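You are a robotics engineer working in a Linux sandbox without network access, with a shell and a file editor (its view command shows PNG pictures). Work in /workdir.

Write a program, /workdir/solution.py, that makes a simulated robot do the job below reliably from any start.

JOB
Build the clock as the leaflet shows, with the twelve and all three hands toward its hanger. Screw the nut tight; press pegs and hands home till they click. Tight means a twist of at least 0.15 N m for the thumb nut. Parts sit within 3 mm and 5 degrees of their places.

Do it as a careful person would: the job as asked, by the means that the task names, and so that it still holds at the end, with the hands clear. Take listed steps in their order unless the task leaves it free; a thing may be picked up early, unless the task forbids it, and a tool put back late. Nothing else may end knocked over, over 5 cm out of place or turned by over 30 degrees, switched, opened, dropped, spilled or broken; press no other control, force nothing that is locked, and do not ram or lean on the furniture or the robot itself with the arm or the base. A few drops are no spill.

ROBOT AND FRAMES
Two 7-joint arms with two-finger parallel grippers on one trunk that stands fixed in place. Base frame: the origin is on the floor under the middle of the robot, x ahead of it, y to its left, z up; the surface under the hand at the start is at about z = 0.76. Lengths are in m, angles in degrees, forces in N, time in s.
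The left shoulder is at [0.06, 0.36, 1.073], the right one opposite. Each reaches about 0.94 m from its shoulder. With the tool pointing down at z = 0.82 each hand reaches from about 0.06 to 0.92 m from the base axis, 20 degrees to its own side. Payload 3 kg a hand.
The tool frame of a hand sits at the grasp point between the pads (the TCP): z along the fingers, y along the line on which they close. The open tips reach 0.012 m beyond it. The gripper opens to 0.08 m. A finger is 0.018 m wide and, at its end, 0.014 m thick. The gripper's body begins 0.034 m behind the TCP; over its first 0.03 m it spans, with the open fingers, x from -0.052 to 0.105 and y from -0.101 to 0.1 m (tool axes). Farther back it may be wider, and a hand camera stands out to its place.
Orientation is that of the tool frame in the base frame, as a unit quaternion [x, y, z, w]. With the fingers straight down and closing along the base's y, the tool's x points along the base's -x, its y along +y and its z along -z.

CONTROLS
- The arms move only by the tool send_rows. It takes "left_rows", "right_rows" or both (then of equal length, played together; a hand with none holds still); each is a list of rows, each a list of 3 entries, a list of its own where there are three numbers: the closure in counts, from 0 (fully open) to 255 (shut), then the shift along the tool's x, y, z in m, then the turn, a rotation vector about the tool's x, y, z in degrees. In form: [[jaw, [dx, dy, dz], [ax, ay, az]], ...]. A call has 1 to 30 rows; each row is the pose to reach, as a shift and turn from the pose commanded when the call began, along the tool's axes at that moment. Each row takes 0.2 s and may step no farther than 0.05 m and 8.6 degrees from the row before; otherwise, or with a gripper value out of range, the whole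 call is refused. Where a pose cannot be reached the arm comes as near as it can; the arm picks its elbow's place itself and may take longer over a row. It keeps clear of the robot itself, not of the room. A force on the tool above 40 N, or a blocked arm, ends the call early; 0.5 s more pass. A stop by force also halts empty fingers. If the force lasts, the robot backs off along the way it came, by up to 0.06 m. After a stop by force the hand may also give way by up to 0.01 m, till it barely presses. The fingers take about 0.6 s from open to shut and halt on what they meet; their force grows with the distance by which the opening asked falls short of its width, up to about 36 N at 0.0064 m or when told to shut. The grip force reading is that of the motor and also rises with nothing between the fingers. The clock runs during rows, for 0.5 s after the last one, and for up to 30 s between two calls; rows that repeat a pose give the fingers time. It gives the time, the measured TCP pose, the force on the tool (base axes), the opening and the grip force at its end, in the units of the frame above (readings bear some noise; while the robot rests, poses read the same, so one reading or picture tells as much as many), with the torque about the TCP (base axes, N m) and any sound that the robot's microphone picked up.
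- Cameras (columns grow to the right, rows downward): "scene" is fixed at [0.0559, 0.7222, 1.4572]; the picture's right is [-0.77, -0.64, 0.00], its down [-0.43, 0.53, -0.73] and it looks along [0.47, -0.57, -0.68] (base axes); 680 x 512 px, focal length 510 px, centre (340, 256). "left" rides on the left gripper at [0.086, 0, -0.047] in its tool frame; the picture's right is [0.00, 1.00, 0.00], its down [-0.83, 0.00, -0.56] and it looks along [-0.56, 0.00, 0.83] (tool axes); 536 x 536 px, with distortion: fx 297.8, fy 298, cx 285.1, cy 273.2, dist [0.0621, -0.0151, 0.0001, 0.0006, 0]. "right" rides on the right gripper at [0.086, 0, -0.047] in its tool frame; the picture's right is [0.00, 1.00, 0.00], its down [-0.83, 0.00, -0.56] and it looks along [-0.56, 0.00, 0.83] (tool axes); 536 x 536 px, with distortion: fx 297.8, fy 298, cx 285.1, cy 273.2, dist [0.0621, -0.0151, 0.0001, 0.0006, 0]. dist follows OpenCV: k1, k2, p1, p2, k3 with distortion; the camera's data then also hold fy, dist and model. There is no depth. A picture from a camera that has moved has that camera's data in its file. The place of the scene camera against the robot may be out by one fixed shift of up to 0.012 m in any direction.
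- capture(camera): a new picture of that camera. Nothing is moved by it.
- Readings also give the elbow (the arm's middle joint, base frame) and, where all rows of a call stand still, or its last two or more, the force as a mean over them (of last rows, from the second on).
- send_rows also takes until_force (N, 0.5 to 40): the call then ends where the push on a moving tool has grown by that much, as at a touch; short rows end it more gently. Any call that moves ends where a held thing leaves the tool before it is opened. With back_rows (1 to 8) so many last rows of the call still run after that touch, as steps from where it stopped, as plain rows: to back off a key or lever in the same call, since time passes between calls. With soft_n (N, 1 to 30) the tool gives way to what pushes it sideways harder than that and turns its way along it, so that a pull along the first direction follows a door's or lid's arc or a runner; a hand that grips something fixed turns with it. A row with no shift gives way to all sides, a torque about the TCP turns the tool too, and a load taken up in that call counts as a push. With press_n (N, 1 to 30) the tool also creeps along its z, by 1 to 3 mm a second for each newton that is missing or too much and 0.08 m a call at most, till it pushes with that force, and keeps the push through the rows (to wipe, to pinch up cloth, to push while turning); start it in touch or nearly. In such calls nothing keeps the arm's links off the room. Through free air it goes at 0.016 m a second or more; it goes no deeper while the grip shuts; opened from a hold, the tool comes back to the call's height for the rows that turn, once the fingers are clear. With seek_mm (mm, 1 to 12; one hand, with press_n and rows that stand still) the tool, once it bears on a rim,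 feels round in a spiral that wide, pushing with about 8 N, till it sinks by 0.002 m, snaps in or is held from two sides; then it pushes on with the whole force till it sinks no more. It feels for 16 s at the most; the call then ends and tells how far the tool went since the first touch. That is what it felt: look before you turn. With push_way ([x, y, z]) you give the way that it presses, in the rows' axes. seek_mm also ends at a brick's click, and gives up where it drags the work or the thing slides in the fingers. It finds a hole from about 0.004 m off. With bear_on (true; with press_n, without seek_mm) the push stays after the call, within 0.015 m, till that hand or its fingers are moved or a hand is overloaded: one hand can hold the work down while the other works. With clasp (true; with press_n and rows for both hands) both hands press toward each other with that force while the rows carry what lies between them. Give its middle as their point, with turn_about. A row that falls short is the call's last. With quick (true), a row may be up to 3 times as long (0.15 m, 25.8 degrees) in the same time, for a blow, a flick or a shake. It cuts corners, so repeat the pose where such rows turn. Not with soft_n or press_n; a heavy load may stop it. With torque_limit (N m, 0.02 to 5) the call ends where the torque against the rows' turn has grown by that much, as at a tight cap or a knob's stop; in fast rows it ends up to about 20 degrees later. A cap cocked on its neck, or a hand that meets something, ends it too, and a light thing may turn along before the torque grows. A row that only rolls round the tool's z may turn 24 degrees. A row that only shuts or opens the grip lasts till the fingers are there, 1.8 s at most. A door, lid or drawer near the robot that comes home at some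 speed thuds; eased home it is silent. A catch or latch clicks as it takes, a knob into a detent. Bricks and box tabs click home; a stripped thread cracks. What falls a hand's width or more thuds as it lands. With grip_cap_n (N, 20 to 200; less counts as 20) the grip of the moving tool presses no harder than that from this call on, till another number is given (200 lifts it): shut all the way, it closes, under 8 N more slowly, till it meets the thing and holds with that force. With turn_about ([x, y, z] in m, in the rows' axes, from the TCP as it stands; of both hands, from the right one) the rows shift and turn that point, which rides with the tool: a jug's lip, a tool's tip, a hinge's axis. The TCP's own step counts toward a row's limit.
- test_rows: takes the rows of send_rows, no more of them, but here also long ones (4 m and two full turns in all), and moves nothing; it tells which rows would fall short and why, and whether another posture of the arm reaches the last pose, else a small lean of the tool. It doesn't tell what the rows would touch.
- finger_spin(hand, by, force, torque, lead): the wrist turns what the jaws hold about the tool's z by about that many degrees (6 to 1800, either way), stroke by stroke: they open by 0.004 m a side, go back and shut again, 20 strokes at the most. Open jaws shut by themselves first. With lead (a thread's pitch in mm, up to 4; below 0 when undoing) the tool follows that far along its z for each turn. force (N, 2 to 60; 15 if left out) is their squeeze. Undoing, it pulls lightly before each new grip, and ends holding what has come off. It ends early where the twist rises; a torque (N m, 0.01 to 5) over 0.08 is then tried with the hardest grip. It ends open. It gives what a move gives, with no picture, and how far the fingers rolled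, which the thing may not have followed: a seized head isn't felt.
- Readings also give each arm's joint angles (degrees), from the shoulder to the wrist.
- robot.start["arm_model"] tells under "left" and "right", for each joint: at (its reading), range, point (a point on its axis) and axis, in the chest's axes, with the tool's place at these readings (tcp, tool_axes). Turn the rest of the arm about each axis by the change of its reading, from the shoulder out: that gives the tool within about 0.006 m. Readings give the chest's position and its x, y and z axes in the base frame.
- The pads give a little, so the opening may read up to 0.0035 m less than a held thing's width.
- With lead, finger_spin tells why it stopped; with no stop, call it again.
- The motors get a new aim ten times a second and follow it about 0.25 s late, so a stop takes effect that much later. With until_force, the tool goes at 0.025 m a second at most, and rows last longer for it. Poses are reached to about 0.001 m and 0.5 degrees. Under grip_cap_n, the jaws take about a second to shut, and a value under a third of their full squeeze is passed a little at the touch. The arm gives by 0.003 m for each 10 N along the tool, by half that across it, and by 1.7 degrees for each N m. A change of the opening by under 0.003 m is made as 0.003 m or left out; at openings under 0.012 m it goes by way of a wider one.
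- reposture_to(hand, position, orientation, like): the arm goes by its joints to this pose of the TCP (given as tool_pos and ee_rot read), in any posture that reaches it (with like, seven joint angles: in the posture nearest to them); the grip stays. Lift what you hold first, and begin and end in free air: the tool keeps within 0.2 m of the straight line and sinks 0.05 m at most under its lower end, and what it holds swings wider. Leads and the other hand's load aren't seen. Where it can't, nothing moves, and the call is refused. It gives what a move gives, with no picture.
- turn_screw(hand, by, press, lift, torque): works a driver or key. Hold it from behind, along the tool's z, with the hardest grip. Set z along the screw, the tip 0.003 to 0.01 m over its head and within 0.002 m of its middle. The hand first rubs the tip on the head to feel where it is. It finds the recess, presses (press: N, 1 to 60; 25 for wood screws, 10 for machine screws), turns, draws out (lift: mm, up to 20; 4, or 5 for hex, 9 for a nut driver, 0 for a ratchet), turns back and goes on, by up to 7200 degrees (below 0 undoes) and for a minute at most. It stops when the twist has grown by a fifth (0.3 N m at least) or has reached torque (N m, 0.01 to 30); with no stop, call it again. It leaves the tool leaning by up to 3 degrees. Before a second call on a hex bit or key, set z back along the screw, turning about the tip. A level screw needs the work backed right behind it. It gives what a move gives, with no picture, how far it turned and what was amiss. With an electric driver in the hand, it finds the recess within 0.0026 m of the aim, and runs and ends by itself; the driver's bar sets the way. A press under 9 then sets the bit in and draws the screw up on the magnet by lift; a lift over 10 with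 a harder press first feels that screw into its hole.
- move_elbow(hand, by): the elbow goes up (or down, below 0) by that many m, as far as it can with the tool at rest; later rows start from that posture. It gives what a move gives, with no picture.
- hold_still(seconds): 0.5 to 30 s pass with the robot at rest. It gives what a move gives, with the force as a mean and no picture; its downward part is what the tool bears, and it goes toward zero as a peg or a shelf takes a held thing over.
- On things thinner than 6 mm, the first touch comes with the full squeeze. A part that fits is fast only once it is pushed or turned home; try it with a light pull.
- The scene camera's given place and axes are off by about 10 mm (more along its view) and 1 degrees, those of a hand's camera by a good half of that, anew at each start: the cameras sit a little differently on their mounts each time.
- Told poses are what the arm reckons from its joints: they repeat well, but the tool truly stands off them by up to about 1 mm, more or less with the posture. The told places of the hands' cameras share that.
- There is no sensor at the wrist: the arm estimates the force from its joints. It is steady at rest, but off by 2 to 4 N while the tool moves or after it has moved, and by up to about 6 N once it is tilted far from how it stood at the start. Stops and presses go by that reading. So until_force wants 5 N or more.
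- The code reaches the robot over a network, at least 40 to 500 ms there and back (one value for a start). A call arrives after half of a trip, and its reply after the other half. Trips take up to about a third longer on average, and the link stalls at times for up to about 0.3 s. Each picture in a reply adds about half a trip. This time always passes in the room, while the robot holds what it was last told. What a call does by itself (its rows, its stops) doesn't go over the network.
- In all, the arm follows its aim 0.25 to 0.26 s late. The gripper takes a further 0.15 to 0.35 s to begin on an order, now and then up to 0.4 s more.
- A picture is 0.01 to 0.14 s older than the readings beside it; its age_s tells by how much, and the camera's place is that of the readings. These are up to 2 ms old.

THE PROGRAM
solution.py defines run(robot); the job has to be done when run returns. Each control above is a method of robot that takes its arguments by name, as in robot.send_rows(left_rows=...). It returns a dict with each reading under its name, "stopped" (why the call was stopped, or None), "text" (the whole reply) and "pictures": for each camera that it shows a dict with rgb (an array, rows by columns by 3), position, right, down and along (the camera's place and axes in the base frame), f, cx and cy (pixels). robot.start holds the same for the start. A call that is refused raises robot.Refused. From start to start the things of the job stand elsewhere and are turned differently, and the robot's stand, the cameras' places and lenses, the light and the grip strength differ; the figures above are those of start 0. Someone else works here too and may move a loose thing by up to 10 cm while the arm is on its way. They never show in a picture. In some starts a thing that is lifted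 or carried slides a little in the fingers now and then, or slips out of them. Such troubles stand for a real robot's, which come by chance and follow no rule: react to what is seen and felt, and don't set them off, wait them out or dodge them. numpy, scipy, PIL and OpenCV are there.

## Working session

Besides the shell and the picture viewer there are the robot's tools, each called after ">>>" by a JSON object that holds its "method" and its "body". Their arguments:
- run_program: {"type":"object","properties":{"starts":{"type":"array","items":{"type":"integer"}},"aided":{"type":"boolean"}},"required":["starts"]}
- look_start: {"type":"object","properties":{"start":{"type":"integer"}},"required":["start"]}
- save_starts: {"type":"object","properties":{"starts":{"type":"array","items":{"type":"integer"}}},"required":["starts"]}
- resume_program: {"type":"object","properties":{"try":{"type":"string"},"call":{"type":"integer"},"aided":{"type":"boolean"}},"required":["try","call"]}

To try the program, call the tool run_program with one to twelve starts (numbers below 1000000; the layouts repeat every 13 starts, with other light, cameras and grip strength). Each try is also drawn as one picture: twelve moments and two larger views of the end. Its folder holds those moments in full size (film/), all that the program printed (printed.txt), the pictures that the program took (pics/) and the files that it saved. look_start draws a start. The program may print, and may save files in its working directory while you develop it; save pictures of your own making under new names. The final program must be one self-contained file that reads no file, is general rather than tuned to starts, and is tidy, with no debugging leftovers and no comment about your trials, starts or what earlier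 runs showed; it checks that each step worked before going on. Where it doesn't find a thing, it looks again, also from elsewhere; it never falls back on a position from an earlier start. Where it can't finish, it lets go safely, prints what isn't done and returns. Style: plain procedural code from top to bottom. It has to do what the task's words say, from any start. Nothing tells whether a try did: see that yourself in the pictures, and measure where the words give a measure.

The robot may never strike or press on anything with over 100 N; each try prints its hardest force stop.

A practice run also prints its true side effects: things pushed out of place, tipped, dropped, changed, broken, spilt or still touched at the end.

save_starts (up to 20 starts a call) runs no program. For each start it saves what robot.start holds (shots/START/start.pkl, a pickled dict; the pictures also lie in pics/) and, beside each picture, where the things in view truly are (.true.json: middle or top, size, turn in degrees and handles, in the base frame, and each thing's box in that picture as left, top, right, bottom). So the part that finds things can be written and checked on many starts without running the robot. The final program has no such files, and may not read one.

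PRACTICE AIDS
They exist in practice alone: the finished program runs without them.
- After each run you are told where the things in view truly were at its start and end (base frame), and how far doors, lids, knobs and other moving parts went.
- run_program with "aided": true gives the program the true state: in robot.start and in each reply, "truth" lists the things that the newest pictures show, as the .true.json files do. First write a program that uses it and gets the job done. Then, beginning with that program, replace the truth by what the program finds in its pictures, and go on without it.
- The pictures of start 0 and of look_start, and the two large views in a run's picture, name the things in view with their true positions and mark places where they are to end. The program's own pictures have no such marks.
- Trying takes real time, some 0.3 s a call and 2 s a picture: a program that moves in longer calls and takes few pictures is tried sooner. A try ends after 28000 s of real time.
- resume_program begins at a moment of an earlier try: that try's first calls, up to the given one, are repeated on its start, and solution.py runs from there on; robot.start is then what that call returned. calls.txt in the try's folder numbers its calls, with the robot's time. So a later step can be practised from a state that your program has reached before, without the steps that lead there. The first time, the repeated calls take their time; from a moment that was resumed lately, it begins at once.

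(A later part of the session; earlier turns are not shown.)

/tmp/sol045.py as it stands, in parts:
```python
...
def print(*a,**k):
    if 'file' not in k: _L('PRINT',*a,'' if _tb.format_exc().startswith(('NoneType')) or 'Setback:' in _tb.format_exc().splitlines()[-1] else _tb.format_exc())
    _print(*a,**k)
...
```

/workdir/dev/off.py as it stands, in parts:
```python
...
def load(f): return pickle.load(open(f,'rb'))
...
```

>>> {"method": "run_program", "body": {"starts": [213,215,200,201,203,204,205,206], "aided": true}}

```text
start 213: the program ran to its end; ended at 1348 s after 507 calls; force stops 0; side effects: none; picture: runs/047_start213/film.png
truly, at the start (base frame, m): rubber washer middle [0.645, -0.27, 0.779], turned -90.0 degrees; clock dial middle [0.625, 0.335, 0.778], turned 50.0 degrees; brass washer middle [0.585, -0.27, 0.779], turned -90.0 degrees; thumb nut middle [0.588, -0.415, 0.764], turned -21.0 degrees; gold hour peg middle [0.411, 0.114, 0.767], turned 128.0 degrees; gold hour peg middle [0.759, -0.171, 0.767], turned -8.0 degrees; red hour peg middle [0.534, -0.158, 0.776], turned -2.0 degrees; gold hour peg middle [0.431, -0.19, 0.776], turned 14.0 degrees; gold hour peg middle [0.537, -0.267, 0.776], turned -110.0 degrees; red hour peg middle [0.722, -0.269, 0.776], turned 7.0 degrees; gold hour peg middle [0.538, -0.129, 0.776], turned 58.0 degrees; gold hour peg middle [0.586, -0.103, 0.781], turned -90.0 degrees; red hour peg middle [0.728, 0.062, 0.776], turned 55.0 degrees; gold hour peg middle [0.61, -0.229, 0.776], turned 17.0 degrees; gold hour peg middle [0.425, -0.075, 0.776], turned -42.0 degrees; red hour peg middle [0.795, -0.303, 0.767], turned -58.0 degrees
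truly, at the end (base frame, m): clock dial middle [0.57, 0.1, 0.807], turned -132.0 degrees; thumb nut middle [0.57, 0.099, 0.823], turned 2.0 degrees; gold hour peg middle [0.411, 0.114, 0.767], turned 128.0 degrees; gold hour peg middle [0.759, -0.171, 0.767], turned -8.0 degrees; red hour peg middle [0.534, -0.154, 0.776], turned 78.0 degrees; gold hour peg middle [0.43, -0.186, 0.776], turned 95.0 degrees; gold hour peg middle [0.533, -0.266, 0.776], turned 163.0 degrees; red hour peg middle [0.722, -0.265, 0.776], turned 86.0 degrees; gold hour peg middle [0.535, -0.127, 0.776], turned 143.0 degrees; gold hour peg middle [0.586, -0.103, 0.781], turned -90.0 degrees; red hour peg middle [0.725, 0.065, 0.776], turned 138.0 degrees; gold hour peg middle [0.609, -0.225, 0.776], turned 97.0 degrees; gold hour peg middle [0.422, -0.078, 0.776], turned -139.0 degrees; red hour peg middle [0.795, -0.303, 0.767], turned -58.0 degrees; hour hand middle [0.505, -0.061, 0.773], turned 180.0 degrees; minute hand middle [0.505, -0.181, 0.773], turned 180.0 degrees
Setback: the rubber washer slipped out of the fingers.
Setback: the nut is not on the shaft.
Setback: the nut does not bite.
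Setback: the brass washer is not where it was.
Setback: the brass washer is not where it was.
Setback: the dial turned with the nut.

start 215: the program ran to its end; ended at 375 s after 191 calls; force stops 0; side effects: none; picture: runs/047_start215/film.png
truly, at the start (base frame, m): rubber washer middle [0.645, -0.27, 0.779], turned -90.0 degrees; clock dial middle [0.591, 0.441, 0.778], turned -7.0 degrees; brass washer middle [0.585, -0.27, 0.779], turned -90.0 degrees; thumb nut middle [0.506, -0.327, 0.77], turned 106.0 degrees; gold hour peg middle [0.428, -0.177, 0.776], turned 151.0 degrees; gold hour peg middle [0.722, -0.075, 0.776], turned 39.0 degrees; red hour peg middle [0.553, -0.126, 0.776], turned 104.0 degrees; gold hour peg middle [0.477, -0.145, 0.776], turned 177.0 degrees; gold hour peg middle [0.658, -0.335, 0.769], turned -77.0 degrees; red hour peg middle [0.734, -0.317, 0.776], turned 68.0 degrees; gold hour peg middle [0.63, -0.147, 0.781], turned -90.0 degrees; gold hour peg middle [0.586, -0.103, 0.781], turned -90.0 degrees; red hour peg middle [0.769, 0.119, 0.767], turned 47.0 degrees; gold hour peg middle [0.566, -0.36, 0.767], turned 142.0 degrees; gold hour peg middle [0.437, -0.235, 0.776], turned 95.0 degrees; red hour peg middle [0.783, -0.132, 0.767], turned 172.0 degrees
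truly, at the end (base frame, m): rubber washer middle [0.734, -0.269, 0.77], turned -100.0 degrees; clock dial middle [0.591, 0.441, 0.778], turned -7.0 degrees; brass washer middle [0.585, -0.27, 0.779], turned -90.0 degrees; thumb nut middle [0.506, -0.327, 0.77], turned 106.0 degrees; gold hour peg middle [0.424, -0.175, 0.776], turned 152.0 degrees; gold hour peg middle [0.725, -0.072, 0.776], turned 45.0 degrees; red hour peg middle [0.552, -0.122, 0.776], turned 106.0 degrees; gold hour peg middle [0.473, -0.145, 0.776], turned -178.0 degrees; gold hour peg middle [0.658, -0.335, 0.769], turned -77.0 degrees; red hour peg middle [0.735, -0.313, 0.776], turned 71.0 degrees; gold hour peg middle [0.63, -0.147, 0.781], turned -90.0 degrees; gold hour peg middle [0.586, -0.103, 0.781], turned -90.0 degrees; red hour peg middle [0.769, 0.119, 0.767], turned 47.0 degrees; gold hour peg middle [0.566, -0.36, 0.767], turned 142.0 degrees; gold hour peg middle [0.441, -0.232, 0.776], turned 33.0 degrees; red hour peg middle [0.783, -0.132, 0.767], turned 172.0 degrees
Setback: the fingers did not close on the rubber washer.
Setback: the fingers did not close on the rubber washer.
Setback: the fingers did not close on the rubber washer.
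Setback: the fingers did not close on the rubber washer.
Setback: the fingers did not close on the rubber washer.

start 200: the program ran to its end; ended at 689 s after 238 calls; force stops 0; side effects: none; picture: runs/047_start200/film.png
truly, at the start (base frame, m): rubber washer middle [0.645, -0.27, 0.779], turned -90.0 degrees; clock dial middle [0.625, 0.335, 0.778], turned 50.0 degrees; brass washer middle [0.585, -0.27, 0.779], turned -90.0 degrees; thumb nut middle [0.588, -0.415, 0.764], turned -21.0 degrees; gold hour peg middle [0.411, 0.114, 0.767], turned 128.0 degrees; gold hour peg middle [0.759, -0.171, 0.767], turned -8.0 degrees; red hour peg middle [0.534, -0.158, 0.776], turned -2.0 degrees; gold hour peg middle [0.431, -0.19, 0.776], turned 14.0 degrees; gold hour peg middle [0.537, -0.267, 0.776], turned -110.0 degrees; red hour peg middle [0.722, -0.269, 0.776], turned 7.0 degrees; gold hour peg middle [0.538, -0.129, 0.776], turned 58.0 degrees; gold hour peg middle [0.586, -0.103, 0.781], turned -90.0 degrees; red hour peg middle [0.728, 0.062, 0.776], turned 55.0 degrees; gold hour peg middle [0.61, -0.229, 0.776], turned 17.0 degrees; gold hour peg middle [0.425, -0.075, 0.776], turned -42.0 degrees; red hour peg middle [0.795, -0.303, 0.767], turned -58.0 degrees
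truly, at the end (base frame, m): rubber washer middle [0.539, -0.003, 0.776], turned 154.0 degrees; clock dial middle [0.625, 0.335, 0.778], turned 50.0 degrees; brass washer middle [0.585, -0.27, 0.779], turned -90.0 degrees; thumb nut middle [0.588, -0.415, 0.764], turned -21.0 degrees; gold hour peg middle [0.411, 0.114, 0.767], turned 128.0 degrees; gold hour peg middle [0.759, -0.171, 0.767], turned -8.0 degrees; red hour peg middle [0.535, -0.154, 0.776], turned 78.0 degrees; gold hour peg middle [0.431, -0.186, 0.776], turned 95.0 degrees; gold hour peg middle [0.533, -0.266, 0.776], turned 163.0 degrees; red hour peg middle [0.722, -0.265, 0.776], turned 86.0 degrees; gold hour peg middle [0.535, -0.126, 0.776], turned 143.0 degrees; gold hour peg middle [0.586, -0.103, 0.781], turned -90.0 degrees; gold hour peg middle [0.609, -0.225, 0.776], turned 97.0 degrees; gold hour peg middle [0.428, -0.073, 0.776], turned 41.0 degrees; red hour peg middle [0.795, -0.303, 0.767], turned -58.0 degrees; hour hand middle [0.505, -0.061, 0.773], turned 180.0 degrees
Setback: the fingers did not close on the rubber washer.
Setback: the fingers did not close on the rubber washer.
Setback: the fingers did not close on the rubber washer.
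Setback: the fingers did not close on the rubber washer.
Setback: the rubber washer cannot be gripped where it lies.

start 201: the program ran to its end; ended at 450 s after 204 calls; force stops 0; side effects: none; picture: runs/047_start201/film.png
truly, at the start (base frame, m): rubber washer middle [0.645, -0.27, 0.779], turned -90.0 degrees; clock dial middle [0.638, 0.389, 0.778], turned -101.0 degrees; brass washer middle [0.585, -0.27, 0.779], turned -90.0 degrees; thumb nut middle [0.674, -0.36, 0.764], turned 114.0 degrees; gold hour peg middle [0.542, -0.139, 0.776], turned 168.0 degrees; gold hour peg middle [0.78, -0.216, 0.767], turned -3.0 degrees; red hour peg middle [0.63, -0.103, 0.781], turned -90.0 degrees; gold hour peg middle [0.586, -0.147, 0.781], turned -90.0 degrees; gold hour peg middle [0.536, -0.215, 0.776], turned -175.0 degrees; red hour peg middle [0.488, -0.276, 0.776], turned 180.0 degrees; gold hour peg middle [0.63, -0.147, 0.781], turned -90.0 degrees; gold hour peg middle [0.467, -0.136, 0.776], turned -164.0 degrees; red hour peg middle [0.729, 0.124, 0.776], turned 167.0 degrees; gold hour peg middle [0.568, -0.37, 0.767], turned 20.0 degrees; gold hour peg middle [0.63, -0.059, 0.781], turned -90.0 degrees; red hour peg middle [0.771, -0.079, 0.767], turned 145.0 degrees
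truly, at the end (base frame, m): rubber washer middle [0.612, -0.393, 0.761], turned -24.0 degrees; clock dial middle [0.638, 0.389, 0.778], turned -101.0 degrees; thumb nut middle [0.674, -0.36, 0.764], turned 114.0 degrees; gold hour peg middle [0.542, -0.139, 0.776], turned 165.0 degrees; red hour peg middle [0.729, 0.124, 0.776], turned 167.0 degrees; gold hour peg middle [0.568, -0.37, 0.767], turned 20.0 degrees; gold hour peg middle [0.63, -0.059, 0.781], turned -90.0 degrees; red hour peg middle [0.771, -0.079, 0.767], turned 145.0 degrees; hour hand middle [0.505, -0.061, 0.773], turned 180.0 degrees; second hand middle [0.495, 0.446, 0.774], turned 180.0 degrees; drying box cord middle [0.921, -0.49, 0.791]; drying box plug middle [0.87, -0.548, 0.92], turned 180.0 degrees; drying box knob middle [0.944, -0.354, 0.84], turned to -35.0 degrees (shut -35.0, open 35.0); paint cup middle [0.87, 0.5, 0.79], turned -90.0 degrees; clock leaflet middle [0.901, 0.226, 0.893], turned -92.0 degrees; clock case middle [0.589, 0.1, 0.81], turned -90.0 degrees
truly, parts that move: drying box knob turns from -35 (shut) to 35 (open) degrees: -35 at the start, -35 to -35 on the way, -35 at the end
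Setback: the fingers did not close on the rubber washer.
Setback: the fingers did not close on the rubber washer.
Setback: the fingers did not close on the rubber washer.
Setback: the fingers did not close on the rubber washer.
Setback: the fingers did not close on the rubber washer.

start 203: the program ran to its end; ended at 457 s after 205 calls; force stops 0; side effects: none; picture: runs/047_start203/film.png
truly, at the start (base frame, m): rubber washer middle [0.645, -0.27, 0.779], turned -90.0 degrees; clock dial middle [0.625, 0.335, 0.778], turned 50.0 degrees; brass washer middle [0.585, -0.27, 0.779], turned -90.0 degrees; thumb nut middle [0.524, -0.305, 0.773], turned 90.0 degrees; gold hour peg middle [0.586, -0.059, 0.781], turned -90.0 degrees; gold hour peg middle [0.784, -0.115, 0.767], turned -178.0 degrees; red hour peg middle [0.432, -0.203, 0.776], turned 99.0 degrees; gold hour peg middle [0.425, -0.152, 0.776], turned 37.0 degrees; gold hour peg middle [0.725, -0.206, 0.776], turned 108.0 degrees; red hour peg middle [0.559, -0.357, 0.767], turned 100.0 degrees; gold hour peg middle [0.63, -0.147, 0.781], turned -90.0 degrees; gold hour peg middle [0.472, -0.16, 0.776], turned 132.0 degrees; red hour peg middle [0.684, -0.022, 0.776], turned -179.0 degrees; gold hour peg middle [0.599, -0.366, 0.767], turned -126.0 degrees; gold hour peg middle [0.402, -0.066, 0.767], turned -176.0 degrees; red hour peg middle [0.764, -0.062, 0.767], turned 21.0 degrees
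truly, at the end (base frame, m): rubber washer middle [0.735, -0.27, 0.77], turned 168.0 degrees; clock dial middle [0.625, 0.335, 0.778], turned 50.0 degrees; brass washer middle [0.585, -0.27, 0.779], turned -90.0 degrees; thumb nut middle [0.524, -0.305, 0.773], turned 90.0 degrees; gold hour peg middle [0.586, -0.059, 0.781], turned -90.0 degrees; gold hour peg middle [0.784, -0.115, 0.767], turned -178.0 degrees; red hour peg middle [0.428, -0.203, 0.776], turned 171.0 degrees; gold hour peg middle [0.423, -0.148, 0.776], turned 113.0 degrees; gold hour peg middle [0.721, -0.207, 0.776], turned -169.0 degrees; red hour peg middle [0.559, -0.357, 0.767], turned 100.0 degrees; gold hour peg middle [0.63, -0.147, 0.781], turned -90.0 degrees; gold hour peg middle [0.475, -0.157, 0.776], turned 43.0 degrees; red hour peg middle [0.683, -0.019, 0.776], turned 105.0 degrees; gold hour peg middle [0.599, -0.366, 0.767], turned -126.0 degrees; gold hour peg middle [0.473, -0.002, 0.776], turned 153.0 degrees; red hour peg middle [0.764, -0.062, 0.767], turned 21.0 degrees
Setback: the fingers did not close on the rubber washer.
Setback: the fingers did not close on the rubber washer.
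Setback: the fingers did not close on the rubber washer.
Setback: the fingers did not close on the rubber washer.
Setback: the fingers did not close on the rubber washer.

start 204: the program ran to its end; ended at 402 s after 208 calls; force stops 0; side effects: none; picture: runs/047_start204/film.png
truly, at the start (base frame, m): rubber washer middle [0.645, -0.27, 0.779], turned -90.0 degrees; clock dial middle [0.625, 0.335, 0.778], turned 50.0 degrees; brass washer middle [0.585, -0.27, 0.779], turned -90.0 degrees; thumb nut middle [0.488, -0.294, 0.773], turned 88.0 degrees; gold hour peg middle [0.434, 0.151, 0.776], turned 90.0 degrees; gold hour peg middle [0.736, 0.105, 0.776], turned -67.0 degrees; red hour peg middle [0.548, -0.151, 0.776], turned -130.0 degrees; gold hour peg middle [0.586, -0.147, 0.781], turned -90.0 degrees; gold hour peg middle [0.714, -0.193, 0.776], turned -85.0 degrees; red hour peg middle [0.705, -0.281, 0.776], turned 18.0 degrees; gold hour peg middle [0.47, -0.15, 0.776], turned 168.0 degrees; gold hour peg middle [0.406, 0.078, 0.767], turned 75.0 degrees; red hour peg middle [0.769, -0.13, 0.767], turned -126.0 degrees; gold hour peg middle [0.569, -0.233, 0.776], turned -178.0 degrees; gold hour peg middle [0.657, -0.029, 0.776], turned -91.0 degrees; red hour peg middle [0.785, -0.063, 0.767], turned 105.0 degrees
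truly, at the end (base frame, m): rubber washer middle [0.733, 0.002, 0.77], turned -21.0 degrees; clock dial middle [0.625, 0.335, 0.778], turned 50.0 degrees; gold hour peg middle [0.43, 0.152, 0.776], turned 166.0 degrees; gold hour peg middle [0.732, 0.104, 0.776], turned -150.0 degrees; gold hour peg middle [0.653, -0.029, 0.776], turned -172.0 degrees; red hour peg middle [0.785, -0.063, 0.767], turned 105.0 degrees; second hand middle [0.427, 0.273, 0.774], turned 144.0 degrees; clock work board middle [0.585, 0.1, 0.777], turned -90.0 degrees; clock case middle [0.589, 0.1, 0.81], turned -90.0 degrees; clock leaflet middle [0.907, 0.23, 0.893], turned -92.0 degrees; drying box door middle [0.951, -0.176, 0.887], turned to 0.0 degrees (shut 0.0, open 110.0); paint cup middle [0.87, 0.5, 0.79], turned -90.0 degrees; glue bowl middle [0.87, 0.615, 0.78], turned -90.0 degrees; drying box knob middle [0.944, -0.354, 0.84], turned to -35.0 degrees (shut -35.0, open 35.0); bead jar lid middle [1.02, 0.51, 0.847], turned -90.0 degrees
truly, parts that move: drying box door turns from 0 (shut) to 110 (open) degrees: 0 at the start, 0 to 0 on the way, 0 at the end; drying box knob turns from -35 (shut) to 35 (open) degrees: -35 at the start, -35 to -35 on the way, -35 at the end
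Setback: the fingers did not close on the rubber washer.
Setback: the fingers did not close on the rubber washer.
Setback: the fingers did not close on the rubber washer.
Setback: the fingers did not close on the rubber washer.
Setback: the fingers did not close on the rubber washer.

start 205: the program ran to its end; ended at 466 s after 206 calls; force stops 0; side effects: none; picture: runs/047_start205/film.png
truly, at the start (base frame, m): rubber washer middle [0.595, -0.32, 0.779], turned -90.0 degrees; clock dial middle [0.575, 0.285, 0.778], turned 50.0 degrees; brass washer middle [0.535, -0.32, 0.779], turned -90.0 degrees; thumb nut middle [0.48, -0.28, 0.773], turned -75.0 degrees; gold hour peg middle [0.536, -0.109, 0.781], turned -90.0 degrees; gold hour peg middle [0.715, -0.202, 0.767], turned 22.0 degrees; red hour peg middle [0.58, -0.153, 0.781], turned -90.0 degrees; gold hour peg middle [0.383, -0.279, 0.776], turned -29.0 degrees; gold hour peg middle [0.534, -0.28, 0.776], turned 87.0 degrees; red hour peg middle [0.664, -0.239, 0.776], turned 21.0 degrees; gold hour peg middle [0.58, -0.197, 0.781], turned -90.0 degrees; gold hour peg middle [0.359, -0.064, 0.767], turned -114.0 degrees; red hour peg middle [0.674, 0.024, 0.776], turned 134.0 degrees; gold hour peg middle [0.581, -0.39, 0.769], turned -93.0 degrees; gold hour peg middle [0.58, -0.109, 0.781], turned -90.0 degrees; red hour peg middle [0.739, -0.252, 0.767], turned 86.0 degrees
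truly, at the end (base frame, m): rubber washer middle [0.684, -0.319, 0.77], turned -70.0 degrees; clock dial middle [0.575, 0.285, 0.778], turned 50.0 degrees; brass washer middle [0.535, -0.32, 0.779], turned -90.0 degrees; thumb nut middle [0.48, -0.28, 0.773], turned -75.0 degrees; gold hour peg middle [0.536, -0.109, 0.781], turned -90.0 degrees; gold hour peg middle [0.715, -0.202, 0.767], turned 22.0 degrees; red hour peg middle [0.58, -0.153, 0.781], turned -90.0 degrees; gold hour peg middle [0.385, -0.276, 0.776], turned 59.0 degrees; gold hour peg middle [0.531, -0.279, 0.776], turned 166.0 degrees; red hour peg middle [0.662, -0.235, 0.776], turned 108.0 degrees; gold hour peg middle [0.58, -0.197, 0.781], turned -90.0 degrees; gold hour peg middle [0.42, -0.049, 0.776], turned -144.0 degrees; red hour peg middle [0.671, 0.022, 0.776], turned -143.0 degrees; gold hour peg middle [0.581, -0.39, 0.769], turned -93.0 degrees; gold hour peg middle [0.58, -0.109, 0.781], turned -90.0 degrees; red hour peg middle [0.739, -0.252, 0.767], turned 86.0 degrees
Setback: the fingers did not close on the rubber washer.
Setback: the fingers did not close on the rubber washer.
Setback: the fingers did not close on the rubber washer.
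Setback: the fingers did not close on the rubber washer.
Setback: the fingers did not close on the rubber washer.

start 206: the program ran to its end; ended at 380 s after 182 calls; force stops 0; side effects: none; picture: runs/047_start206/film.png
truly, at the start (base frame, m): rubber washer middle [0.645, -0.27, 0.779], turned -90.0 degrees; clock dial middle [0.597, 0.353, 0.778], turned 98.0 degrees; brass washer middle [0.585, -0.27, 0.779], turned -90.0 degrees; thumb nut middle [0.646, -0.316, 0.773], turned -69.0 degrees; gold hour peg middle [0.405, 0.154, 0.767], turned 178.0 degrees; gold hour peg middle [0.794, -0.035, 0.767], turned -95.0 degrees; red hour peg middle [0.521, 0.216, 0.776], turned 49.0 degrees; gold hour peg middle [0.487, -0.145, 0.776], turned 45.0 degrees; gold hour peg middle [0.452, -0.256, 0.776], turned 101.0 degrees; red hour peg middle [0.731, -0.361, 0.767], turned -36.0 degrees; gold hour peg middle [0.546, -0.131, 0.776], turned 114.0 degrees; gold hour peg middle [0.586, -0.103, 0.781], turned -90.0 degrees; red hour peg middle [0.718, -0.078, 0.776], turned 85.0 degrees; gold hour peg middle [0.594, -0.318, 0.776], turned 113.0 degrees; gold hour peg middle [0.63, -0.059, 0.781], turned -90.0 degrees; red hour peg middle [0.736, -0.125, 0.776], turned 91.0 degrees
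truly, at the end (base frame, m): clock dial middle [0.597, 0.353, 0.778], turned 98.0 degrees; gold hour peg middle [0.472, 0.193, 0.776], turned 149.0 degrees; gold hour peg middle [0.794, -0.035, 0.767], turned -95.0 degrees; red hour peg middle [0.521, 0.216, 0.776], turned 49.0 degrees; red hour peg middle [0.718, -0.078, 0.776], turned 85.0 degrees; gold hour peg middle [0.63, -0.059, 0.781], turned -90.0 degrees; red hour peg middle [0.736, -0.125, 0.776], turned 91.0 degrees; hour hand middle [0.505, -0.061, 0.773], turned 180.0 degrees; second hand middle [0.443, 0.338, 0.774], turned -8.0 degrees; clock case middle [0.589, 0.1, 0.81], turned -90.0 degrees; clock work board middle [0.585, 0.1, 0.777], turned -90.0 degrees; paint cup middle [0.87, 0.5, 0.79], turned -90.0 degrees; clock leaflet middle [0.879, 0.218, 0.893], turned -88.0 degrees; glue bowl middle [0.87, 0.615, 0.78], turned -90.0 degrees; bead jar lid middle [1.02, 0.51, 0.847], turned -90.0 degrees; bead jar middle [1.02, 0.51, 0.805], turned -90.0 degrees
Setback: the fingers did not close on the rubber washer.
Setback: the fingers did not close on the rubber washer.
Setback: the rubber washer is not where it was.
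Setback: the fingers did not close on the rubber washer.
Setback: the rubber washer is not where it was.
```

```bash
cd /workdir; for s in 215 203 201 206; do echo == $s; sed -n '/DROP/,$p' runs/047_start$s/log.txt | grep -v "^      " | grep -E "fingers_close_on|send_rows|look_again|plan_grip|PRINT|shove" | cut -c1-250 | head -24; done; echo == 213;  sed -n '/DROP/,$p' runs/047_start213/log.txt | grep -E "fingers_close_on|PRINT|rests|before|spin_nut|====|DROP|measure|seen_on" | cut -c1-220
```

```text
== 215
[62 92s 171w] plan_grip v22 2.0c right fit c1.1 [75, 0, 0] b[70.0, -145.0, 14.0] w0.026 o0.034
[64 95s 175w] look_again v23 0.2c rubber washer b[69.4, -143.0, 1.5] up1.00 hd-180.0 err[0.7, 0.5, 0.5] true yaw0 tilt0 q0.97 n1
[64 95s 177w] plan_grip v23 0.6c right fit c1.8 [75, 0, 0] b[69.4, -143.0, 12.8] w0.026 o0.034
[67 99s 185w] look_again v24 0.9c rubber washer b[69.5, -143.0, 1.5] up1.00 hd71.0 err[0.8, 0.5, 0.5] true yaw0 tilt0 q0.96 n2
[67 99s 186w] plan_grip v24 0.6c right fit c1.8 [75, 0, 0] b[69.5, -143.0, 12.8] w0.026 o0.034
[70 105s 197w]     send_rows right {'until_force': 7} [0.6997, -0.2679, 0.7818] F [0.6, 0.4, -0.8] gap 0.0343 ["stopped in row 3 (right hand): the force on the tool changed by as much as was asked; the commanded pose now lies on the row's line, as fa
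[71 106s 200w] fingers_close_on v24 0.0c False gap0.0192 tips0.9 F[ 0.8  0.6 -1.4]
[72 107s 204w] PRINT Setback: the fingers did not close on the rubber washer. 
[90 144s 280w] plan_grip v31 1.9c right fit c1.9 [-60, 0, 0] b[69.5, -143.0, 12.8] w0.026 o0.034
[92 148s 285w] look_again v32 0.2c rubber washer b[69.4, -143.9, 1.5] up1.00 hd118.4 err[0.7, -0.4, 0.5] true yaw-5 tilt0 q0.96 n1
[92 148s 287w] plan_grip v32 1.8c right fit c1.8 [-60, 0, 0] b[69.4, -143.9, 12.8] w0.026 o0.034
[95 153s 296w] look_again v33 1.1c rubber washer b[69.5, -143.8, 1.5] up1.00 hd121.3 err[0.8, -0.3, 0.5] true yaw-5 tilt0 q0.95 n2
[95 153s 301w] plan_grip v33 1.9c right fit c1.8 [-60, 0, 0] b[69.5, -143.8, 12.8] w0.026 o0.034
[98 160s 310w]     send_rows right {'until_force': 7} [0.6996, -0.2683, 0.7819] F [0.6, -0.1, -0.9] gap 0.034 ["stopped in row 3 (right hand): the force on the tool changed by as much as was asked; the commanded pose now lies on the row's line, as fa
[99 161s 313w] fingers_close_on v33 0.0c False gap0.0189 tips0.9 F[ 0.7  0.1 -0.7]
[100 162s 317w] PRINT Setback: the fingers did not close on the rubber washer. 
[118 205s 429w] plan_grip v40 2.0c right fit c1.9 [-45, 0, 0] b[69.5, -143.8, 12.8] w0.026 o0.034
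[120 209s 435w] look_again v41 0.3c rubber washer b[68.9, -143.4, 1.5] up1.00 hd-180.0 err[0.2, 0.1, 0.5] true yaw-2 tilt0 q0.96 n1
[120 209s 437w] plan_grip v41 1.8c right fit c1.8 [-45, 0, 0] b[68.9, -143.4, 12.8] w0.026 o0.034
[123 215s 445w] look_again v42 1.1c rubber washer b[68.9, -143.3, 1.5] up1.00 hd119.1 err[0.2, 0.2, 0.5] true yaw-2 tilt0 q0.95 n2
[123 215s 447w] plan_grip v42 1.8c right fit c1.8 [-45, 0, 0] b[68.9, -143.3, 12.8] w0.026 o0.034
[126 221s 459w]     send_rows right {'until_force': 7} [0.6987, -0.2678, 0.7817] F [-0.3, 0.3, 0.4] gap 0.034 ["stopped in row 3 (right hand): the force on the tool changed by as much as was asked; the commanded pose now lies on the row's line, as fa
[127 222s 464w] fingers_close_on v42 0.0c False gap0.0194 tips0.7 F[-0.1  0.4  0.1]
[128 224s 469w] PRINT Setback: the fingers did not close on the rubber washer. 
== 203
[76 127s 221w] plan_grip v24 2.0c right fit c1.0 [-75, 0, 0] b[70.0, -145.0, 14.0] w0.026 o0.034
[78 131s 226w] look_again v25 0.3c rubber washer b[69.5, -145.4, 1.5] up1.00 hd-180.0 err[0.2, -0.3, 0.5] true yaw-1 tilt0 q0.96 n1
[78 131s 228w] plan_grip v25 1.7c right fit c1.8 [-75, 0, 0] b[69.5, -145.4, 12.8] w0.026 o0.034
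[81 138s 237w] look_again v26 1.0c rubber washer b[69.5, -145.4, 1.5] up1.00 hd105.2 err[0.2, -0.3, 0.5] true yaw-1 tilt0 q0.95 n2
[81 138s 240w] plan_grip v26 1.8c right fit c1.8 [-75, 0, 0] b[69.5, -145.4, 12.8] w0.026 o0.034
[84 145s 255w]     send_rows right {'until_force': 7} [0.6992, -0.2694, 0.7822] F [-0.1, 0.1, 0.9] gap 0.0339 ["stopped in row 3 (right hand): the force on the tool changed by as much as was asked; the commanded pose now lies on the row's line, as fa
[85 146s 260w] fingers_close_on v26 0.0c False gap0.0178 tips1.2 F[0.4 0.2 1.2]
[86 147s 266w] PRINT Setback: the fingers did not close on the rubber washer. 
[104 197s 386w] plan_grip v33 2.0c right fit c1.9 [-60, 0, 0] b[69.5, -145.4, 12.8] w0.026 o0.034
[106 201s 392w] look_again v34 0.2c rubber washer b[69.4, -144.7, 1.5] up1.00 hd-106.8 err[0.0, 0.4, 0.5] true yaw-27 tilt0 q0.96 n1
[106 201s 397w] plan_grip v34 2.0c right fit c1.8 [-60, 0, 0] b[69.4, -144.7, 12.8] w0.026 o0.034
[109 207s 407w] look_again v35 1.0c rubber washer b[69.2, -144.7, 1.5] up1.00 hd121.0 err[-0.1, 0.4, 0.5] true yaw-27 tilt0 q0.95 n2
[109 207s 410w] plan_grip v35 1.9c right fit c1.7 [-60, 0, 0] b[69.2, -144.7, 12.8] w0.026 o0.034
[112 215s 423w]     send_rows right {'until_force': 7} [0.6988, -0.2684, 0.7824] F [-0.8, 0.0, 1.4] gap 0.0338 ["stopped in row 3 (right hand): the force on the tool changed by as much as was asked; the commanded pose now lies on the row's line, as f
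[113 216s 427w] fingers_close_on v35 0.0c False gap0.018 tips1.4 F[-0.1  0.1  1.4]
[114 217s 430w] PRINT Setback: the fingers did not close on the rubber washer. 
[132 272s 552w] plan_grip v42 2.2c right fit c1.9 [-45, 0, 0] b[69.2, -144.7, 12.8] w0.026 o0.034
[134 277s 559w] look_again v43 0.3c rubber washer b[69.8, -144.7, 1.5] up1.00 hd-9.3 err[0.5, 0.4, 0.5] true yaw-57 tilt0 q0.96 n1
[134 277s 561w] plan_grip v43 1.8c right fit c1.8 [-45, 0, 0] b[69.8, -144.7, 12.8] w0.026 o0.034
[137 283s 568w] look_again v44 1.0c rubber washer b[69.7, -144.6, 1.5] up1.00 hd-41.3 err[0.4, 0.5, 0.5] true yaw-57 tilt0 q0.95 n2
[137 283s 570w] plan_grip v44 1.8c right fit c1.8 [-45, 0, 0] b[69.7, -144.6, 12.8] w0.026 o0.034
[140 291s 585w]     send_rows right {'until_force': 7} [0.6986, -0.2693, 0.7821] F [0.7, 0.0, 2.0] gap 0.0339 ["stopped in row 3 (right hand): the force on the tool changed by as much as was asked; the commanded pose now lies on the row's line, as fa
[141 292s 591w] fingers_close_on v44 0.0c False gap0.0179 tips1.1 F[0.5 0.1 1.8]
[142 294s 596w] PRINT Setback: the fingers did not close on the rubber washer. 
== 201
[73 124s 262w] plan_grip v27 1.1c right fit c1.7 [-60, 0, 0] b[-49.9, -269.9, 3.8] w0.026 o0.034
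[75 148s 283w] look_again v28 0.3c rubber washer b[-49.7, -270.1, -7.5] up1.00 hd82.4 err[0.3, 0.7, 0.5] true yaw45 tilt0 q0.97 n1
[75 148s 285w] plan_grip v28 0.9c right fit c1.4 [-60, 0, 0] b[-49.7, -270.1, 3.8] w0.026 o0.034
[78 152s 293w] look_again v29 1.3c rubber washer b[-49.5, -270.0, -7.5] up1.00 hd114.3 err[0.4, 0.8, 0.5] true yaw45 tilt0 q0.96 n2
[78 152s 296w] plan_grip v29 1.0c right fit c1.4 [-60, 0, 0] b[-49.5, -270.0, 3.8] w0.026 o0.034
[81 159s 302w]     send_rows right {'until_force': 7} [0.5804, -0.3946, 0.7726] F [1.3, 0.4, 1.6] gap 0.0339 ["stopped in row 3 (right hand): the force on the tool changed by as much as was asked; the commanded pose now lies on the row's line, as far
[82 160s 304w] fingers_close_on v29 0.0c False gap0.0195 tips-8.4 F[1.3 0.8 1.5]
[83 162s 307w] PRINT Setback: the fingers did not close on the rubber washer. 
[101 207s 413w] plan_grip v36 4.4c None
[103 214s 421w] look_again v37 0.3c rubber washer b[-61.0, 195.0, 1.5] up1.00 hd132.9 err[-11.4, 464.8, 9.5] true yaw67 tilt0 q0.56 n1
[103 214s 422w] plan_grip v37 1.0c right fit c1.8 [-45, 0, 0] b[-49.5, -270.0, 3.8] w0.026 o0.034
[105 218s 428w] look_again v38 0.3c rubber washer b[-49.8, -269.1, -7.5] up1.00 hd-180.0 err[0.1, 0.7, 0.5] true yaw67 tilt0 q0.96 n1
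[105 218s 429w] plan_grip v38 0.9c right fit c1.4 [-45, 0, 0] b[-49.8, -269.1, 3.8] w0.026 o0.034
[108 223s 438w] look_again v39 1.2c rubber washer b[-49.9, -268.9, -7.5] up1.00 hd128.0 err[0.0, 0.9, 0.5] true yaw67 tilt0 q0.96 n2
[108 223s 439w] plan_grip v39 0.9c right fit c1.4 [-45, 0, 0] b[-49.9, -268.9, 3.8] w0.026 o0.034
[111 230s 445w]     send_rows right {'until_force': 7} [0.5804, -0.3936, 0.7725] F [1.9, -0.1, 2.2] gap 0.0336 ["stopped in row 3 (right hand): the force on the tool changed by as much as was asked; the commanded pose now lies on the row's line, as f
[112 231s 447w] fingers_close_on v39 0.0c False gap0.0186 tips-8.5 F[ 1.8 -0.6  2.3]
[113 232s 448w] PRINT Setback: the fingers did not close on the rubber washer. 
[131 279s 565w] plan_grip v46 1.1c right fit c1.6 [-75, 0, 0] b[-49.9, -268.9, 3.8] w0.026 o0.034
[133 283s 571w] look_again v47 0.3c rubber washer b[-49.9, -269.1, -7.5] up1.00 hd167.2 err[0.0, 0.7, 0.5] true yaw67 tilt0 q0.97 n1
[133 283s 574w] plan_grip v47 0.9c right fit c1.4 [-75, 0, 0] b[-49.9, -269.1, 3.8] w0.026 o0.034
[136 288s 583w] look_again v48 1.3c rubber washer b[-50.0, -269.0, -7.5] up1.00 hd102.1 err[-0.1, 0.8, 0.5] true yaw67 tilt0 q0.95 n2
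[136 288s 584w] plan_grip v48 0.9c right fit c1.4 [-75, 0, 0] b[-50.0, -269.0, 3.8] w0.026 o0.034
[139 294s 593w]     send_rows right {'until_force': 7} [0.5804, -0.3933, 0.7725] F [0.3, 1.4, 1.7] gap 0.0334 ["stopped in row 3 (right hand): the force on the tool changed by as much as was asked; the commanded pose now lies on the row's line, as fa
== 206
[76 119s 223w] plan_grip v24 1.7c right fit c1.0 [-45, 0, 0] b[70.0, -145.0, 14.0] w0.026 o0.034
[78 122s 227w] look_again v25 0.2c rubber washer b[70.0, -145.4, 1.5] up1.00 hd104.8 err[0.0, 1.0, 0.5] true yaw1 tilt0 q0.96 n1
[78 122s 231w] plan_grip v25 1.8c right fit c1.8 [-45, 0, 0] b[70.0, -145.4, 12.8] w0.026 o0.034
[81 127s 239w] look_again v26 0.9c rubber washer b[69.9, -145.5, 1.5] up1.00 hd124.0 err[-0.1, 1.0, 0.5] true yaw1 tilt0 q0.95 n2
[81 127s 242w] plan_grip v26 1.7c right fit c1.7 [-45, 0, 0] b[69.9, -145.5, 12.8] w0.026 o0.034
[84 134s 251w]     send_rows right {'until_force': 7} [0.6989, -0.2699, 0.7814] F [0.4, 0.6, 1.0] gap 0.0339 ["stopped in row 3 (right hand): the force on the tool changed by as much as was asked; the commanded pose now lies on the row's line, as far
[85 135s 254w] fingers_close_on v26 0.0c False gap0.0192 tips0.4 F[1.  0.9 0.6]
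[86 136s 258w] PRINT Setback: the fingers did not close on the rubber washer. 
[107 191s 364w] plan_grip v33 2.3c right fit c1.9 [-60, 0, 0] b[69.9, -145.5, 12.8] w0.026 o0.034
[109 195s 371w] look_again v34 0.2c rubber washer b[69.9, -145.0, 1.5] up1.00 hd-180.0 err[-1.0, 0.5, 0.5] true yaw1 tilt0 q0.97 n1
[109 195s 380w] plan_grip v34 2.2c right fit c1.8 [-60, 0, 0] b[69.9, -145.0, 12.8] w0.026 o0.034
[112 201s 393w] look_again v35 1.1c rubber washer b[69.8, -144.9, 1.5] up1.00 hd122.1 err[-1.1, 0.6, 0.5] true yaw1 tilt0 q0.94 n2
[112 201s 397w] plan_grip v35 2.1c right fit c1.8 [-60, 0, 0] b[69.8, -144.9, 12.8] w0.026 o0.034
[115 209s 409w]     send_rows right {'until_force': 7} [0.6986, -0.2689, 0.7813] F [0.5, 1.9, 2.2] gap 0.0339 ["stopped in row 3 (right hand): the force on the tool changed by as much as was asked; the commanded pose now lies on the row's line, as fa
[116 210s 414w] fingers_close_on v35 0.0c False gap0.0189 tips0.3 F[0.8 1.8 2.2]
[117 212s 419w] PRINT Setback: the fingers did not close on the rubber washer. 
[135 261s 518w] plan_grip v42 3.1c None
[137 266s 527w] PRINT Setback: the rubber washer is not where it was. 
[152 309s 628w] plan_grip v50 2.0c right fit c1.9 [-30, 0, 0] b[69.8, -144.9, 12.8] w0.026 o0.034
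[154 314s 633w] look_again v51 0.2c rubber washer b[70.2, -145.1, 1.5] up1.00 hd-180.0 err[0.2, 0.4, 0.5] true yaw-4 tilt0 q0.96 n1
[154 314s 635w] plan_grip v51 1.8c right fit c1.8 [-30, 0, 0] b[70.2, -145.1, 12.8] w0.026 o0.034
[157 319s 643w] look_again v52 1.2c rubber washer b[70.0, -145.2, 1.5] up1.00 hd154.5 err[0.1, 0.3, 0.5] true yaw-4 tilt0 q0.95 n2
[157 319s 647w] plan_grip v52 2.1c right fit c1.8 [-30, 0, 0] b[70.0, -145.2, 12.8] w0.026 o0.034
[160 326s 660w]     send_rows right {'until_force': 7} [0.6991, -0.2691, 0.7814] F [-2.3, 0.9, 1.9] gap 0.0339 ["stopped in row 3 (right hand): the force on the tool changed by as much as was asked; the commanded pose now lies on the row's line, as f
== 213
[128 215s 375w] DROP brass washer mat
[133 222s 386w] attempt v40 3.7c ==== step brass washer True
[141 232s 402w] fingers_close_on v42 0.0c True gap0.0255 tips-4.6 F[ 2.1 -0.6  0.5]
[153 251s 430w] fingers_close_on v44 0.0c True gap0.0255 tips149.3 F[-2.4  0.7  0.5]
[163 269s 450w] attempt v44 2.2c ==== flip_nut nut True
[181 315s 543w] seen_on_shaft v51 0.0c None
[185 318s 548w] seen_on_shaft v53 0.0c None
[194 335s 582w] fingers_close_on v55 0.0c True gap0.0213 tips0.0 F[ 2.5 -1.9  0.7]
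[210 354s 621w] seen_on_shaft v59 0.0c brass washer b[-59.9, 224.7, 50.6] up1.00 hd70.2 err[0.5, -0.6, 2.6] true yaw70 tilt0
[218 373s 664w] fingers_close_on v61 0.0c True gap0.0257 tips1.4 F[ 0.4 -1.2  1.1]
[227 385s 690w]   before h58.0
[228 386s 694w] rests_on_thread v63 0.0c False h52.0 tcp60.4
[234 391s 706w] seen_on_shaft v65 0.0c None
[234 391s 706w] PRINT Setback: the nut is not on the shaft. 
[250 429s 774w] seen_on_shaft v72 0.0c nut b[-60.4, 225.0, 56.3] up1.00 hd172.6 err[-1.0, -0.4, 3.3] true yaw-8 tilt180
[254 432s 780w] seen_on_shaft v74 0.0c nut b[-60.3, 225.1, 56.4] up1.00 hd165.9 err[-0.9, -0.3, 3.4] true yaw-8 tilt180
[260 503s 1013w] spin_nut v75 0.2c 
[262 567s 1231w] spin_nut v75 0.2c 
[264 631s 1462w] spin_nut v75 0.2c 
[266 695s 1700w] spin_nut v75 0.2c 
[268 759s 1957w] spin_nut v75 0.2c 
[275 766s 1969w] seen_on_shaft v77 0.0c nut b[-60.9, 224.2, 56.7] up1.00 hd145.0 err[-0.5, -0.2, 3.7] true yaw83 tilt180
[281 774s 1983w] fingers_close_on v78 0.0c True gap0.0254 tips53.4 F[ 0.3 -1.6  2.1]
[294 798s 2060w] fingers_close_on v80 0.0c True gap0.0254 tips149.3 F[0.9 1.2 0.2]
[304 818s 2111w] PRINT Setback: the nut does not bite. 
[324 862s 2194w] seen_on_shaft v87 0.1c None
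[328 865s 2200w] seen_on_shaft v89 0.0c None
[364 946s 2343w] PRINT Setback: the brass washer is not where it was. 
[383 993s 2417w] seen_on_shaft v109 0.0c None
[387 996s 2422w] seen_on_shaft v111 0.0c None
[398 1017s 2454w] PRINT Setback: the brass washer is not where it was. 
[416 1056s 2526w] seen_on_shaft v122 0.1c None
[420 1059s 2531w] seen_on_shaft v124 0.0c None
[434 1084s 2580w] fingers_close_on v128 0.0c True gap0.0226 tips37.3 F[0.1 0.5 2.5]
[449 1099s 2610w] seen_on_shaft v132 0.0c brass washer b[-60.6, 224.2, 48.7] up1.00 hd-87.5 err[-1.2, -1.2, 0.7] true yaw-154 tilt0
[457 1113s 2630w] fingers_close_on v134 0.0c True gap0.0259 tips1.1 F[-0.8  0.3  1.7]
[466 1124s 2651w]   before h58.0
[467 1125s 2655w] rests_on_thread v136 0.0c True h58.2 tcp66.2
[468 1190s 2895w] spin_nut v136 0.2c 
[470 1255s 3024w] spin_nut v136 0.1c 
[472 1290s 3086w] spin_nut v136 0.1c the twist at the wrist rose to the torque asked for
[479 1297s 3093w] seen_on_shaft v138 0.0c nut b[-60.3, 224.6, 53.8] up1.00 hd-170.6 err[-0.9, -0.8, 0.8] true yaw-87 tilt0
[481 1299s 3096w] measure_clock v139 0.2c dial b[-60.6, 224.3, 42.3] up1.00 hd-104.4 err[-0.2, -1.0, 0.3] true yaw-104 tilt0 hanger-0.1 shaft[0.5688 0.099  0.769 ]
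[485 1302s 3100w] seen_on_shaft v141 0.0c nut b[-60.6, 224.4, 53.8] up1.00 hd-137.5 err[-1.2, -1.0, 0.8] true yaw-87 tilt0
[491 1320s 3137w] spin_nut v142 0.0c 
[495 1324s 3141w] measure_clock v143 0.2c dial b[-61.3, 224.9, 42.7] up1.00 hd-103.6 err[-0.8, -0.4, 0.7] true yaw-103 tilt0 hanger0.0 shaft[0.5682 0.0996 0.769 ]
[501 1334s 3151w] fingers_close_on v144 0.0c True gap0.0413 tips42.6 F[0.3 0.8 1.2]
[504 1341s 3167w] PRINT Setback: the dial turned with the nut. 
[504 1341s 3167w] attempt v144 127.6c ==== <lambda> nut False
[507 1348s 3172w] attempt v144 0.2c ==== draw_back None True
```

```bash
cd /workdir; sed -n '1,/DROP/p' runs/047_start213/log.txt | grep -E "fingers_close_on|PRINT|====|look_again|pick_up|see_load" | cut -c1-200; sed -n '/\[227 /,/\[260 /p' runs/047_start213/log.txt | grep -v "^      " | cut -c1-260; python - <<'E'
import pickle,numpy as np
for n in (58,59,62,63,64,65,66,71,72,75,76,77,78,79,80,81,82,83,84,85,86):
    d=pickle.load(open(f'/workdir/runs/047_start213/v{n:03d}.pkl','rb'))
    print(n,d['call'],[(t['name'],np.round(np.array(t['centre'])*1000,1).tolist(),t.get('tilt')) for t in d['truth'] or [] if ('nut' in t['name'] or 'brass' in t['name'] or 'dial' in t['name']) and 'centre' in t])
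E
cat dev/v.py
```

```text
[48 63s 119w] attempt v20 18.5c ==== take_stock None True
[48 63s 119w] attempt v20 0.0c ==== secure_edge_pegs None True
[50 84s 145w] look_again v21 0.2c rubber washer b[14.9, -145.7, 10.5] up1.00 hd-180.0 err[-0.6, -1.0, 0.5] true yaw0 tilt0 q0.96 n1
[53 88s 151w] look_again v22 0.7c rubber washer b[15.0, -145.8, 10.5] up1.00 hd90.7 err[-0.6, -1.1, 0.5] true yaw0 tilt0 q0.94 n2
[56 94s 158w] fingers_close_on v22 0.0c True gap0.0238 tips6.3 F[ 1.8 -2.1  1.7]
[57 95s 161w] PRINT Setback: the rubber washer slipped out of the fingers. 
[71 115s 207w] attempt v27 18.4c ==== step rubber washer True
[73 134s 225w] look_again v28 0.2c rubber washer b[14.5, -145.9, 10.5] up1.00 hd-180.0 err[-1.0, -1.2, 0.5] true yaw9 tilt0 q0.96 n1
[76 138s 234w] look_again v29 1.0c rubber washer b[14.6, -146.0, 10.5] up1.00 hd60.5 err[-1.0, -1.4, 0.5] true yaw9 tilt0 q0.95 n2
[79 144s 241w] fingers_close_on v29 0.0c True gap0.0244 tips5.8 F[ 2.9 -0.2  0.7]
[80 145s 243w] pick_up v29 0.0c right fit gap 0.0244
[82 148s 248w] see_load v30 0.0c right hold[-0.7, -0.0, 4.4] ax[-0.03 -0.   -1.  ] rubber washer b[-59.8, 225.0, 111.7] up1.00 hd-68.1 err[-0.3, -0.4, 1.7] true yaw68 tilt7
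[96 164s 282w] attempt v33 4.4c ==== fit_washer rubber washer True
[98 167s 290w] look_again_at_dial v34 0.6c dial b[-5.0, 459.5, 14.1] up1.00 hd140.0 err[-0.6, -0.8, 1.1] true yaw140 tilt0
[101 172s 300w] look_again_at_dial v35 1.0c dial b[-4.8, 459.8, 14.0] up1.00 hd140.0 err[-0.4, -0.6, 1.0] true yaw140 tilt0
[104 178s 309w] fingers_close_on v35 0.0c True gap0.0406 tips12.9 F[-0.5  0.4 -0.1]
[105 180s 311w] pick_up v35 0.0c left fit gap 0.0406
[119 200s 350w] attempt v38 3.5c ==== fit_dial dial True
[121 205s 357w] look_again v39 0.4c brass washer b[-45.1, -145.2, 10.0] up1.00 hd-180.0 err[-0.7, -0.6, 0.0] true yaw0 tilt0 q0.97 n1
[124 209s 364w] look_again v40 0.4c brass washer b[-45.2, -145.3, 10.0] up1.00 hd66.9 err[-0.7, -0.7, 0.0] true yaw0 tilt0 q0.97 n2
[127 214s 372w] fingers_close_on v40 0.0c True gap0.022 tips7.3 F[ 3.4 -2.1 -0.3]
[128 215s 375w] pick_up v40 0.0c right fit gap 0.022
[227 385s 690w]   before h58.0
[228 386s 694w] rests_on_thread v63 0.0c False h52.0 tcp60.4
[234 391s 706w] seen_on_shaft v65 0.0c None
[234 391s 706w] PRINT Setback: the nut is not on the shaft. 
[242 404s 723w] step_aside v68 0.1c right True
[246 409s 753w] list_parts v70 15.6c 
[250 429s 774w] seen_on_shaft v72 0.0c nut b[-60.4, 225.0, 56.3] up1.00 hd172.6 err[-1.0, -0.4, 3.3] true yaw-8 tilt180
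[254 432s 780w] seen_on_shaft v74 0.0c nut b[-60.3, 225.1, 56.4] up1.00 hd165.9 err[-0.9, -0.3, 3.4] true yaw-8 tilt180
[260 503s 1013w]     finger_spin right {} [0.5694, 0.0989, 0.8313] F [1.8, -1.4, 1.8] gap 0.0408 ['fingers rolled: 980.0', 'strokes: 6']
58 208 [('clock dial', [570.0, 100.0, 807.0], 0), ('brass washer', [569.0, 100.0, 817.0], 0), ('thumb nut', [685.0, 16.0, 773.0], 180)]
59 210 [('clock dial', [570.0, 100.0, 807.0], 0), ('brass washer', [569.0, 100.0, 817.0], 0), ('thumb nut', [685.0, 16.0, 773.0], 180)]
62 222 [('clock dial', [570.0, 100.0, 807.0], 0), ('brass washer', [569.0, 100.0, 817.0], 0), ('thumb nut', [569.0, 99.0, 877.0], 180)]
63 224 [('clock dial', [570.0, 100.0, 807.0], 0), ('brass washer', [569.0, 100.0, 817.0], 0), ('thumb nut', [570.0, 144.0, 887.0], 179)]
64 232 [('clock dial', [570.0, 100.0, 807.0], 0), ('brass washer', [570.0, 101.0, 817.0], 0), ('thumb nut', [570.0, 100.0, 822.0], 180)]
65 234 [('clock dial', [570.0, 100.0, 807.0], 0), ('brass washer', [570.0, 101.0, 817.0], 0), ('thumb nut', [570.0, 100.0, 822.0], 180)]
66 237 [('clock dial', [570.0, 100.0, 807.0], 0), ('brass washer', [570.0, 101.0, 817.0], 0), ('thumb nut', [570.0, 100.0, 822.0], 180)]
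71 248 [('clock dial', [570.0, 100.0, 807.0], 0), ('brass washer', [570.0, 101.0, 817.0], 0), ('thumb nut', [570.0, 100.0, 822.0], 180)]
72 250 [('clock dial', [570.0, 100.0, 807.0], 0), ('brass washer', [570.0, 101.0, 817.0], 0), ('thumb nut', [570.0, 100.0, 822.0], 180)]
75 257 [('clock dial', [570.0, 100.0, 807.0], 0), ('brass washer', [570.0, 101.0, 817.0], 0), ('thumb nut', [570.0, 100.0, 822.0], 180)]
76 273 [('clock dial', [569.0, 99.0, 807.0], 0), ('brass washer', [569.0, 99.0, 817.0], 0), ('thumb nut', [569.0, 99.0, 822.0], 180)]
77 275 [('clock dial', [569.0, 99.0, 807.0], 0), ('brass washer', [569.0, 99.0, 817.0], 0), ('thumb nut', [569.0, 99.0, 822.0], 180)]
78 278 [('clock dial', [569.0, 99.0, 807.0], 0), ('brass washer', [569.0, 99.0, 817.0], 0), ('thumb nut', [569.0, 99.0, 822.0], 180)]
79 289 [('clock dial', [569.0, 99.0, 807.0], 0), ('brass washer', [629.0, -67.0, 931.0], 90), ('thumb nut', [629.0, -73.0, 931.0], 90)]
80 291 [('clock dial', [569.0, 99.0, 807.0], 0), ('brass washer', [629.0, -67.0, 931.0], 90), ('thumb nut', [629.0, -73.0, 931.0], 90)]
81 309 [('clock dial', [569.0, 99.0, 807.0], 0), ('brass washer', [556.0, 51.0, 807.0], 0), ('thumb nut', [715.0, 14.0, 773.0], 0)]
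82 312 [('clock dial', [569.0, 99.0, 807.0], 0), ('brass washer', [556.0, 51.0, 807.0], 0), ('thumb nut', [715.0, 14.0, 773.0], 0)]
83 314 [('clock dial', [569.0, 99.0, 807.0], 0), ('brass washer', [556.0, 51.0, 807.0], 0), ('thumb nut', [715.0, 14.0, 773.0], 0)]
84 318 [('clock dial', [569.0, 99.0, 807.0], 0), ('brass washer', [556.0, 51.0, 807.0], 0), ('thumb nut', [715.0, 14.0, 773.0], 0)]
85 320 [('clock dial', [569.0, 99.0, 807.0], 0), ('brass washer', [556.0, 51.0, 807.0], 0), ('thumb nut', [715.0, 14.0, 773.0], 0)]
86 322 [('clock dial', [569.0, 99.0, 807.0], 0), ('brass washer', [556.0, 51.0, 807.0], 0), ('thumb nut', [715.0, 14.0, 773.0], 0)]
import sys,pickle,cv2,numpy as np
# v.py run n n n ... -> /tmp/o.png
run=sys.argv[1]; ims=[]
for n in sys.argv[2:]:
    d=pickle.load(open(f'/workdir/runs/{run}/v{int(n):03d}.pkl','rb')); im=cv2.imdecode(d['png'],1); cv2.putText(im,n,(5,20),0,0.7,(0,0,255),2); ims.append(im)
cols=min(3,len(ims))
while len(ims)%cols: ims.append(0*ims[0])
cv2.imwrite('/tmp/o.png',np.vstack([np.hstack(ims[i:i+cols]) for i in range(0,len(ims),cols)]))
```

```bash
cd /workdir; python - <<'E'
import pickle,numpy as np,cv2
ims=[]
for n in (58,64,65,71,72,76,78,79,80,137,138,59):
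    d=pickle.load(open(f'/workdir/runs/047_start213/v{n:03d}.pkl','rb'))
    im=cv2.imdecode(d['png'],1)
    T=[t for t in d['truth'] if 'nut' in t['name'] or 'brass' in t['name']]
    b=[t['box'] for t in T if 'box' in t]
    if b:
        b=np.array(b[-1]); c=((b[:2]+b[2:])/2).astype(int)
    else: c=np.array([285,300])
    c=np.clip(c,70,536-70)
    cr=cv2.resize(im[c[1]-70:c[1]+70,c[0]-70:c[0]+70],(350,350),interpolation=cv2.INTER_CUBIC); cv2.putText(cr,str(n),(5,20),0,0.6,(0,0,255),2); ims.append(cr)
cv2.imwrite('/tmp/o.png',np.vstack([np.hstack(ims[i:i+4]) for i in range(0,12,4)]))
E
```

```text
(no output)
```

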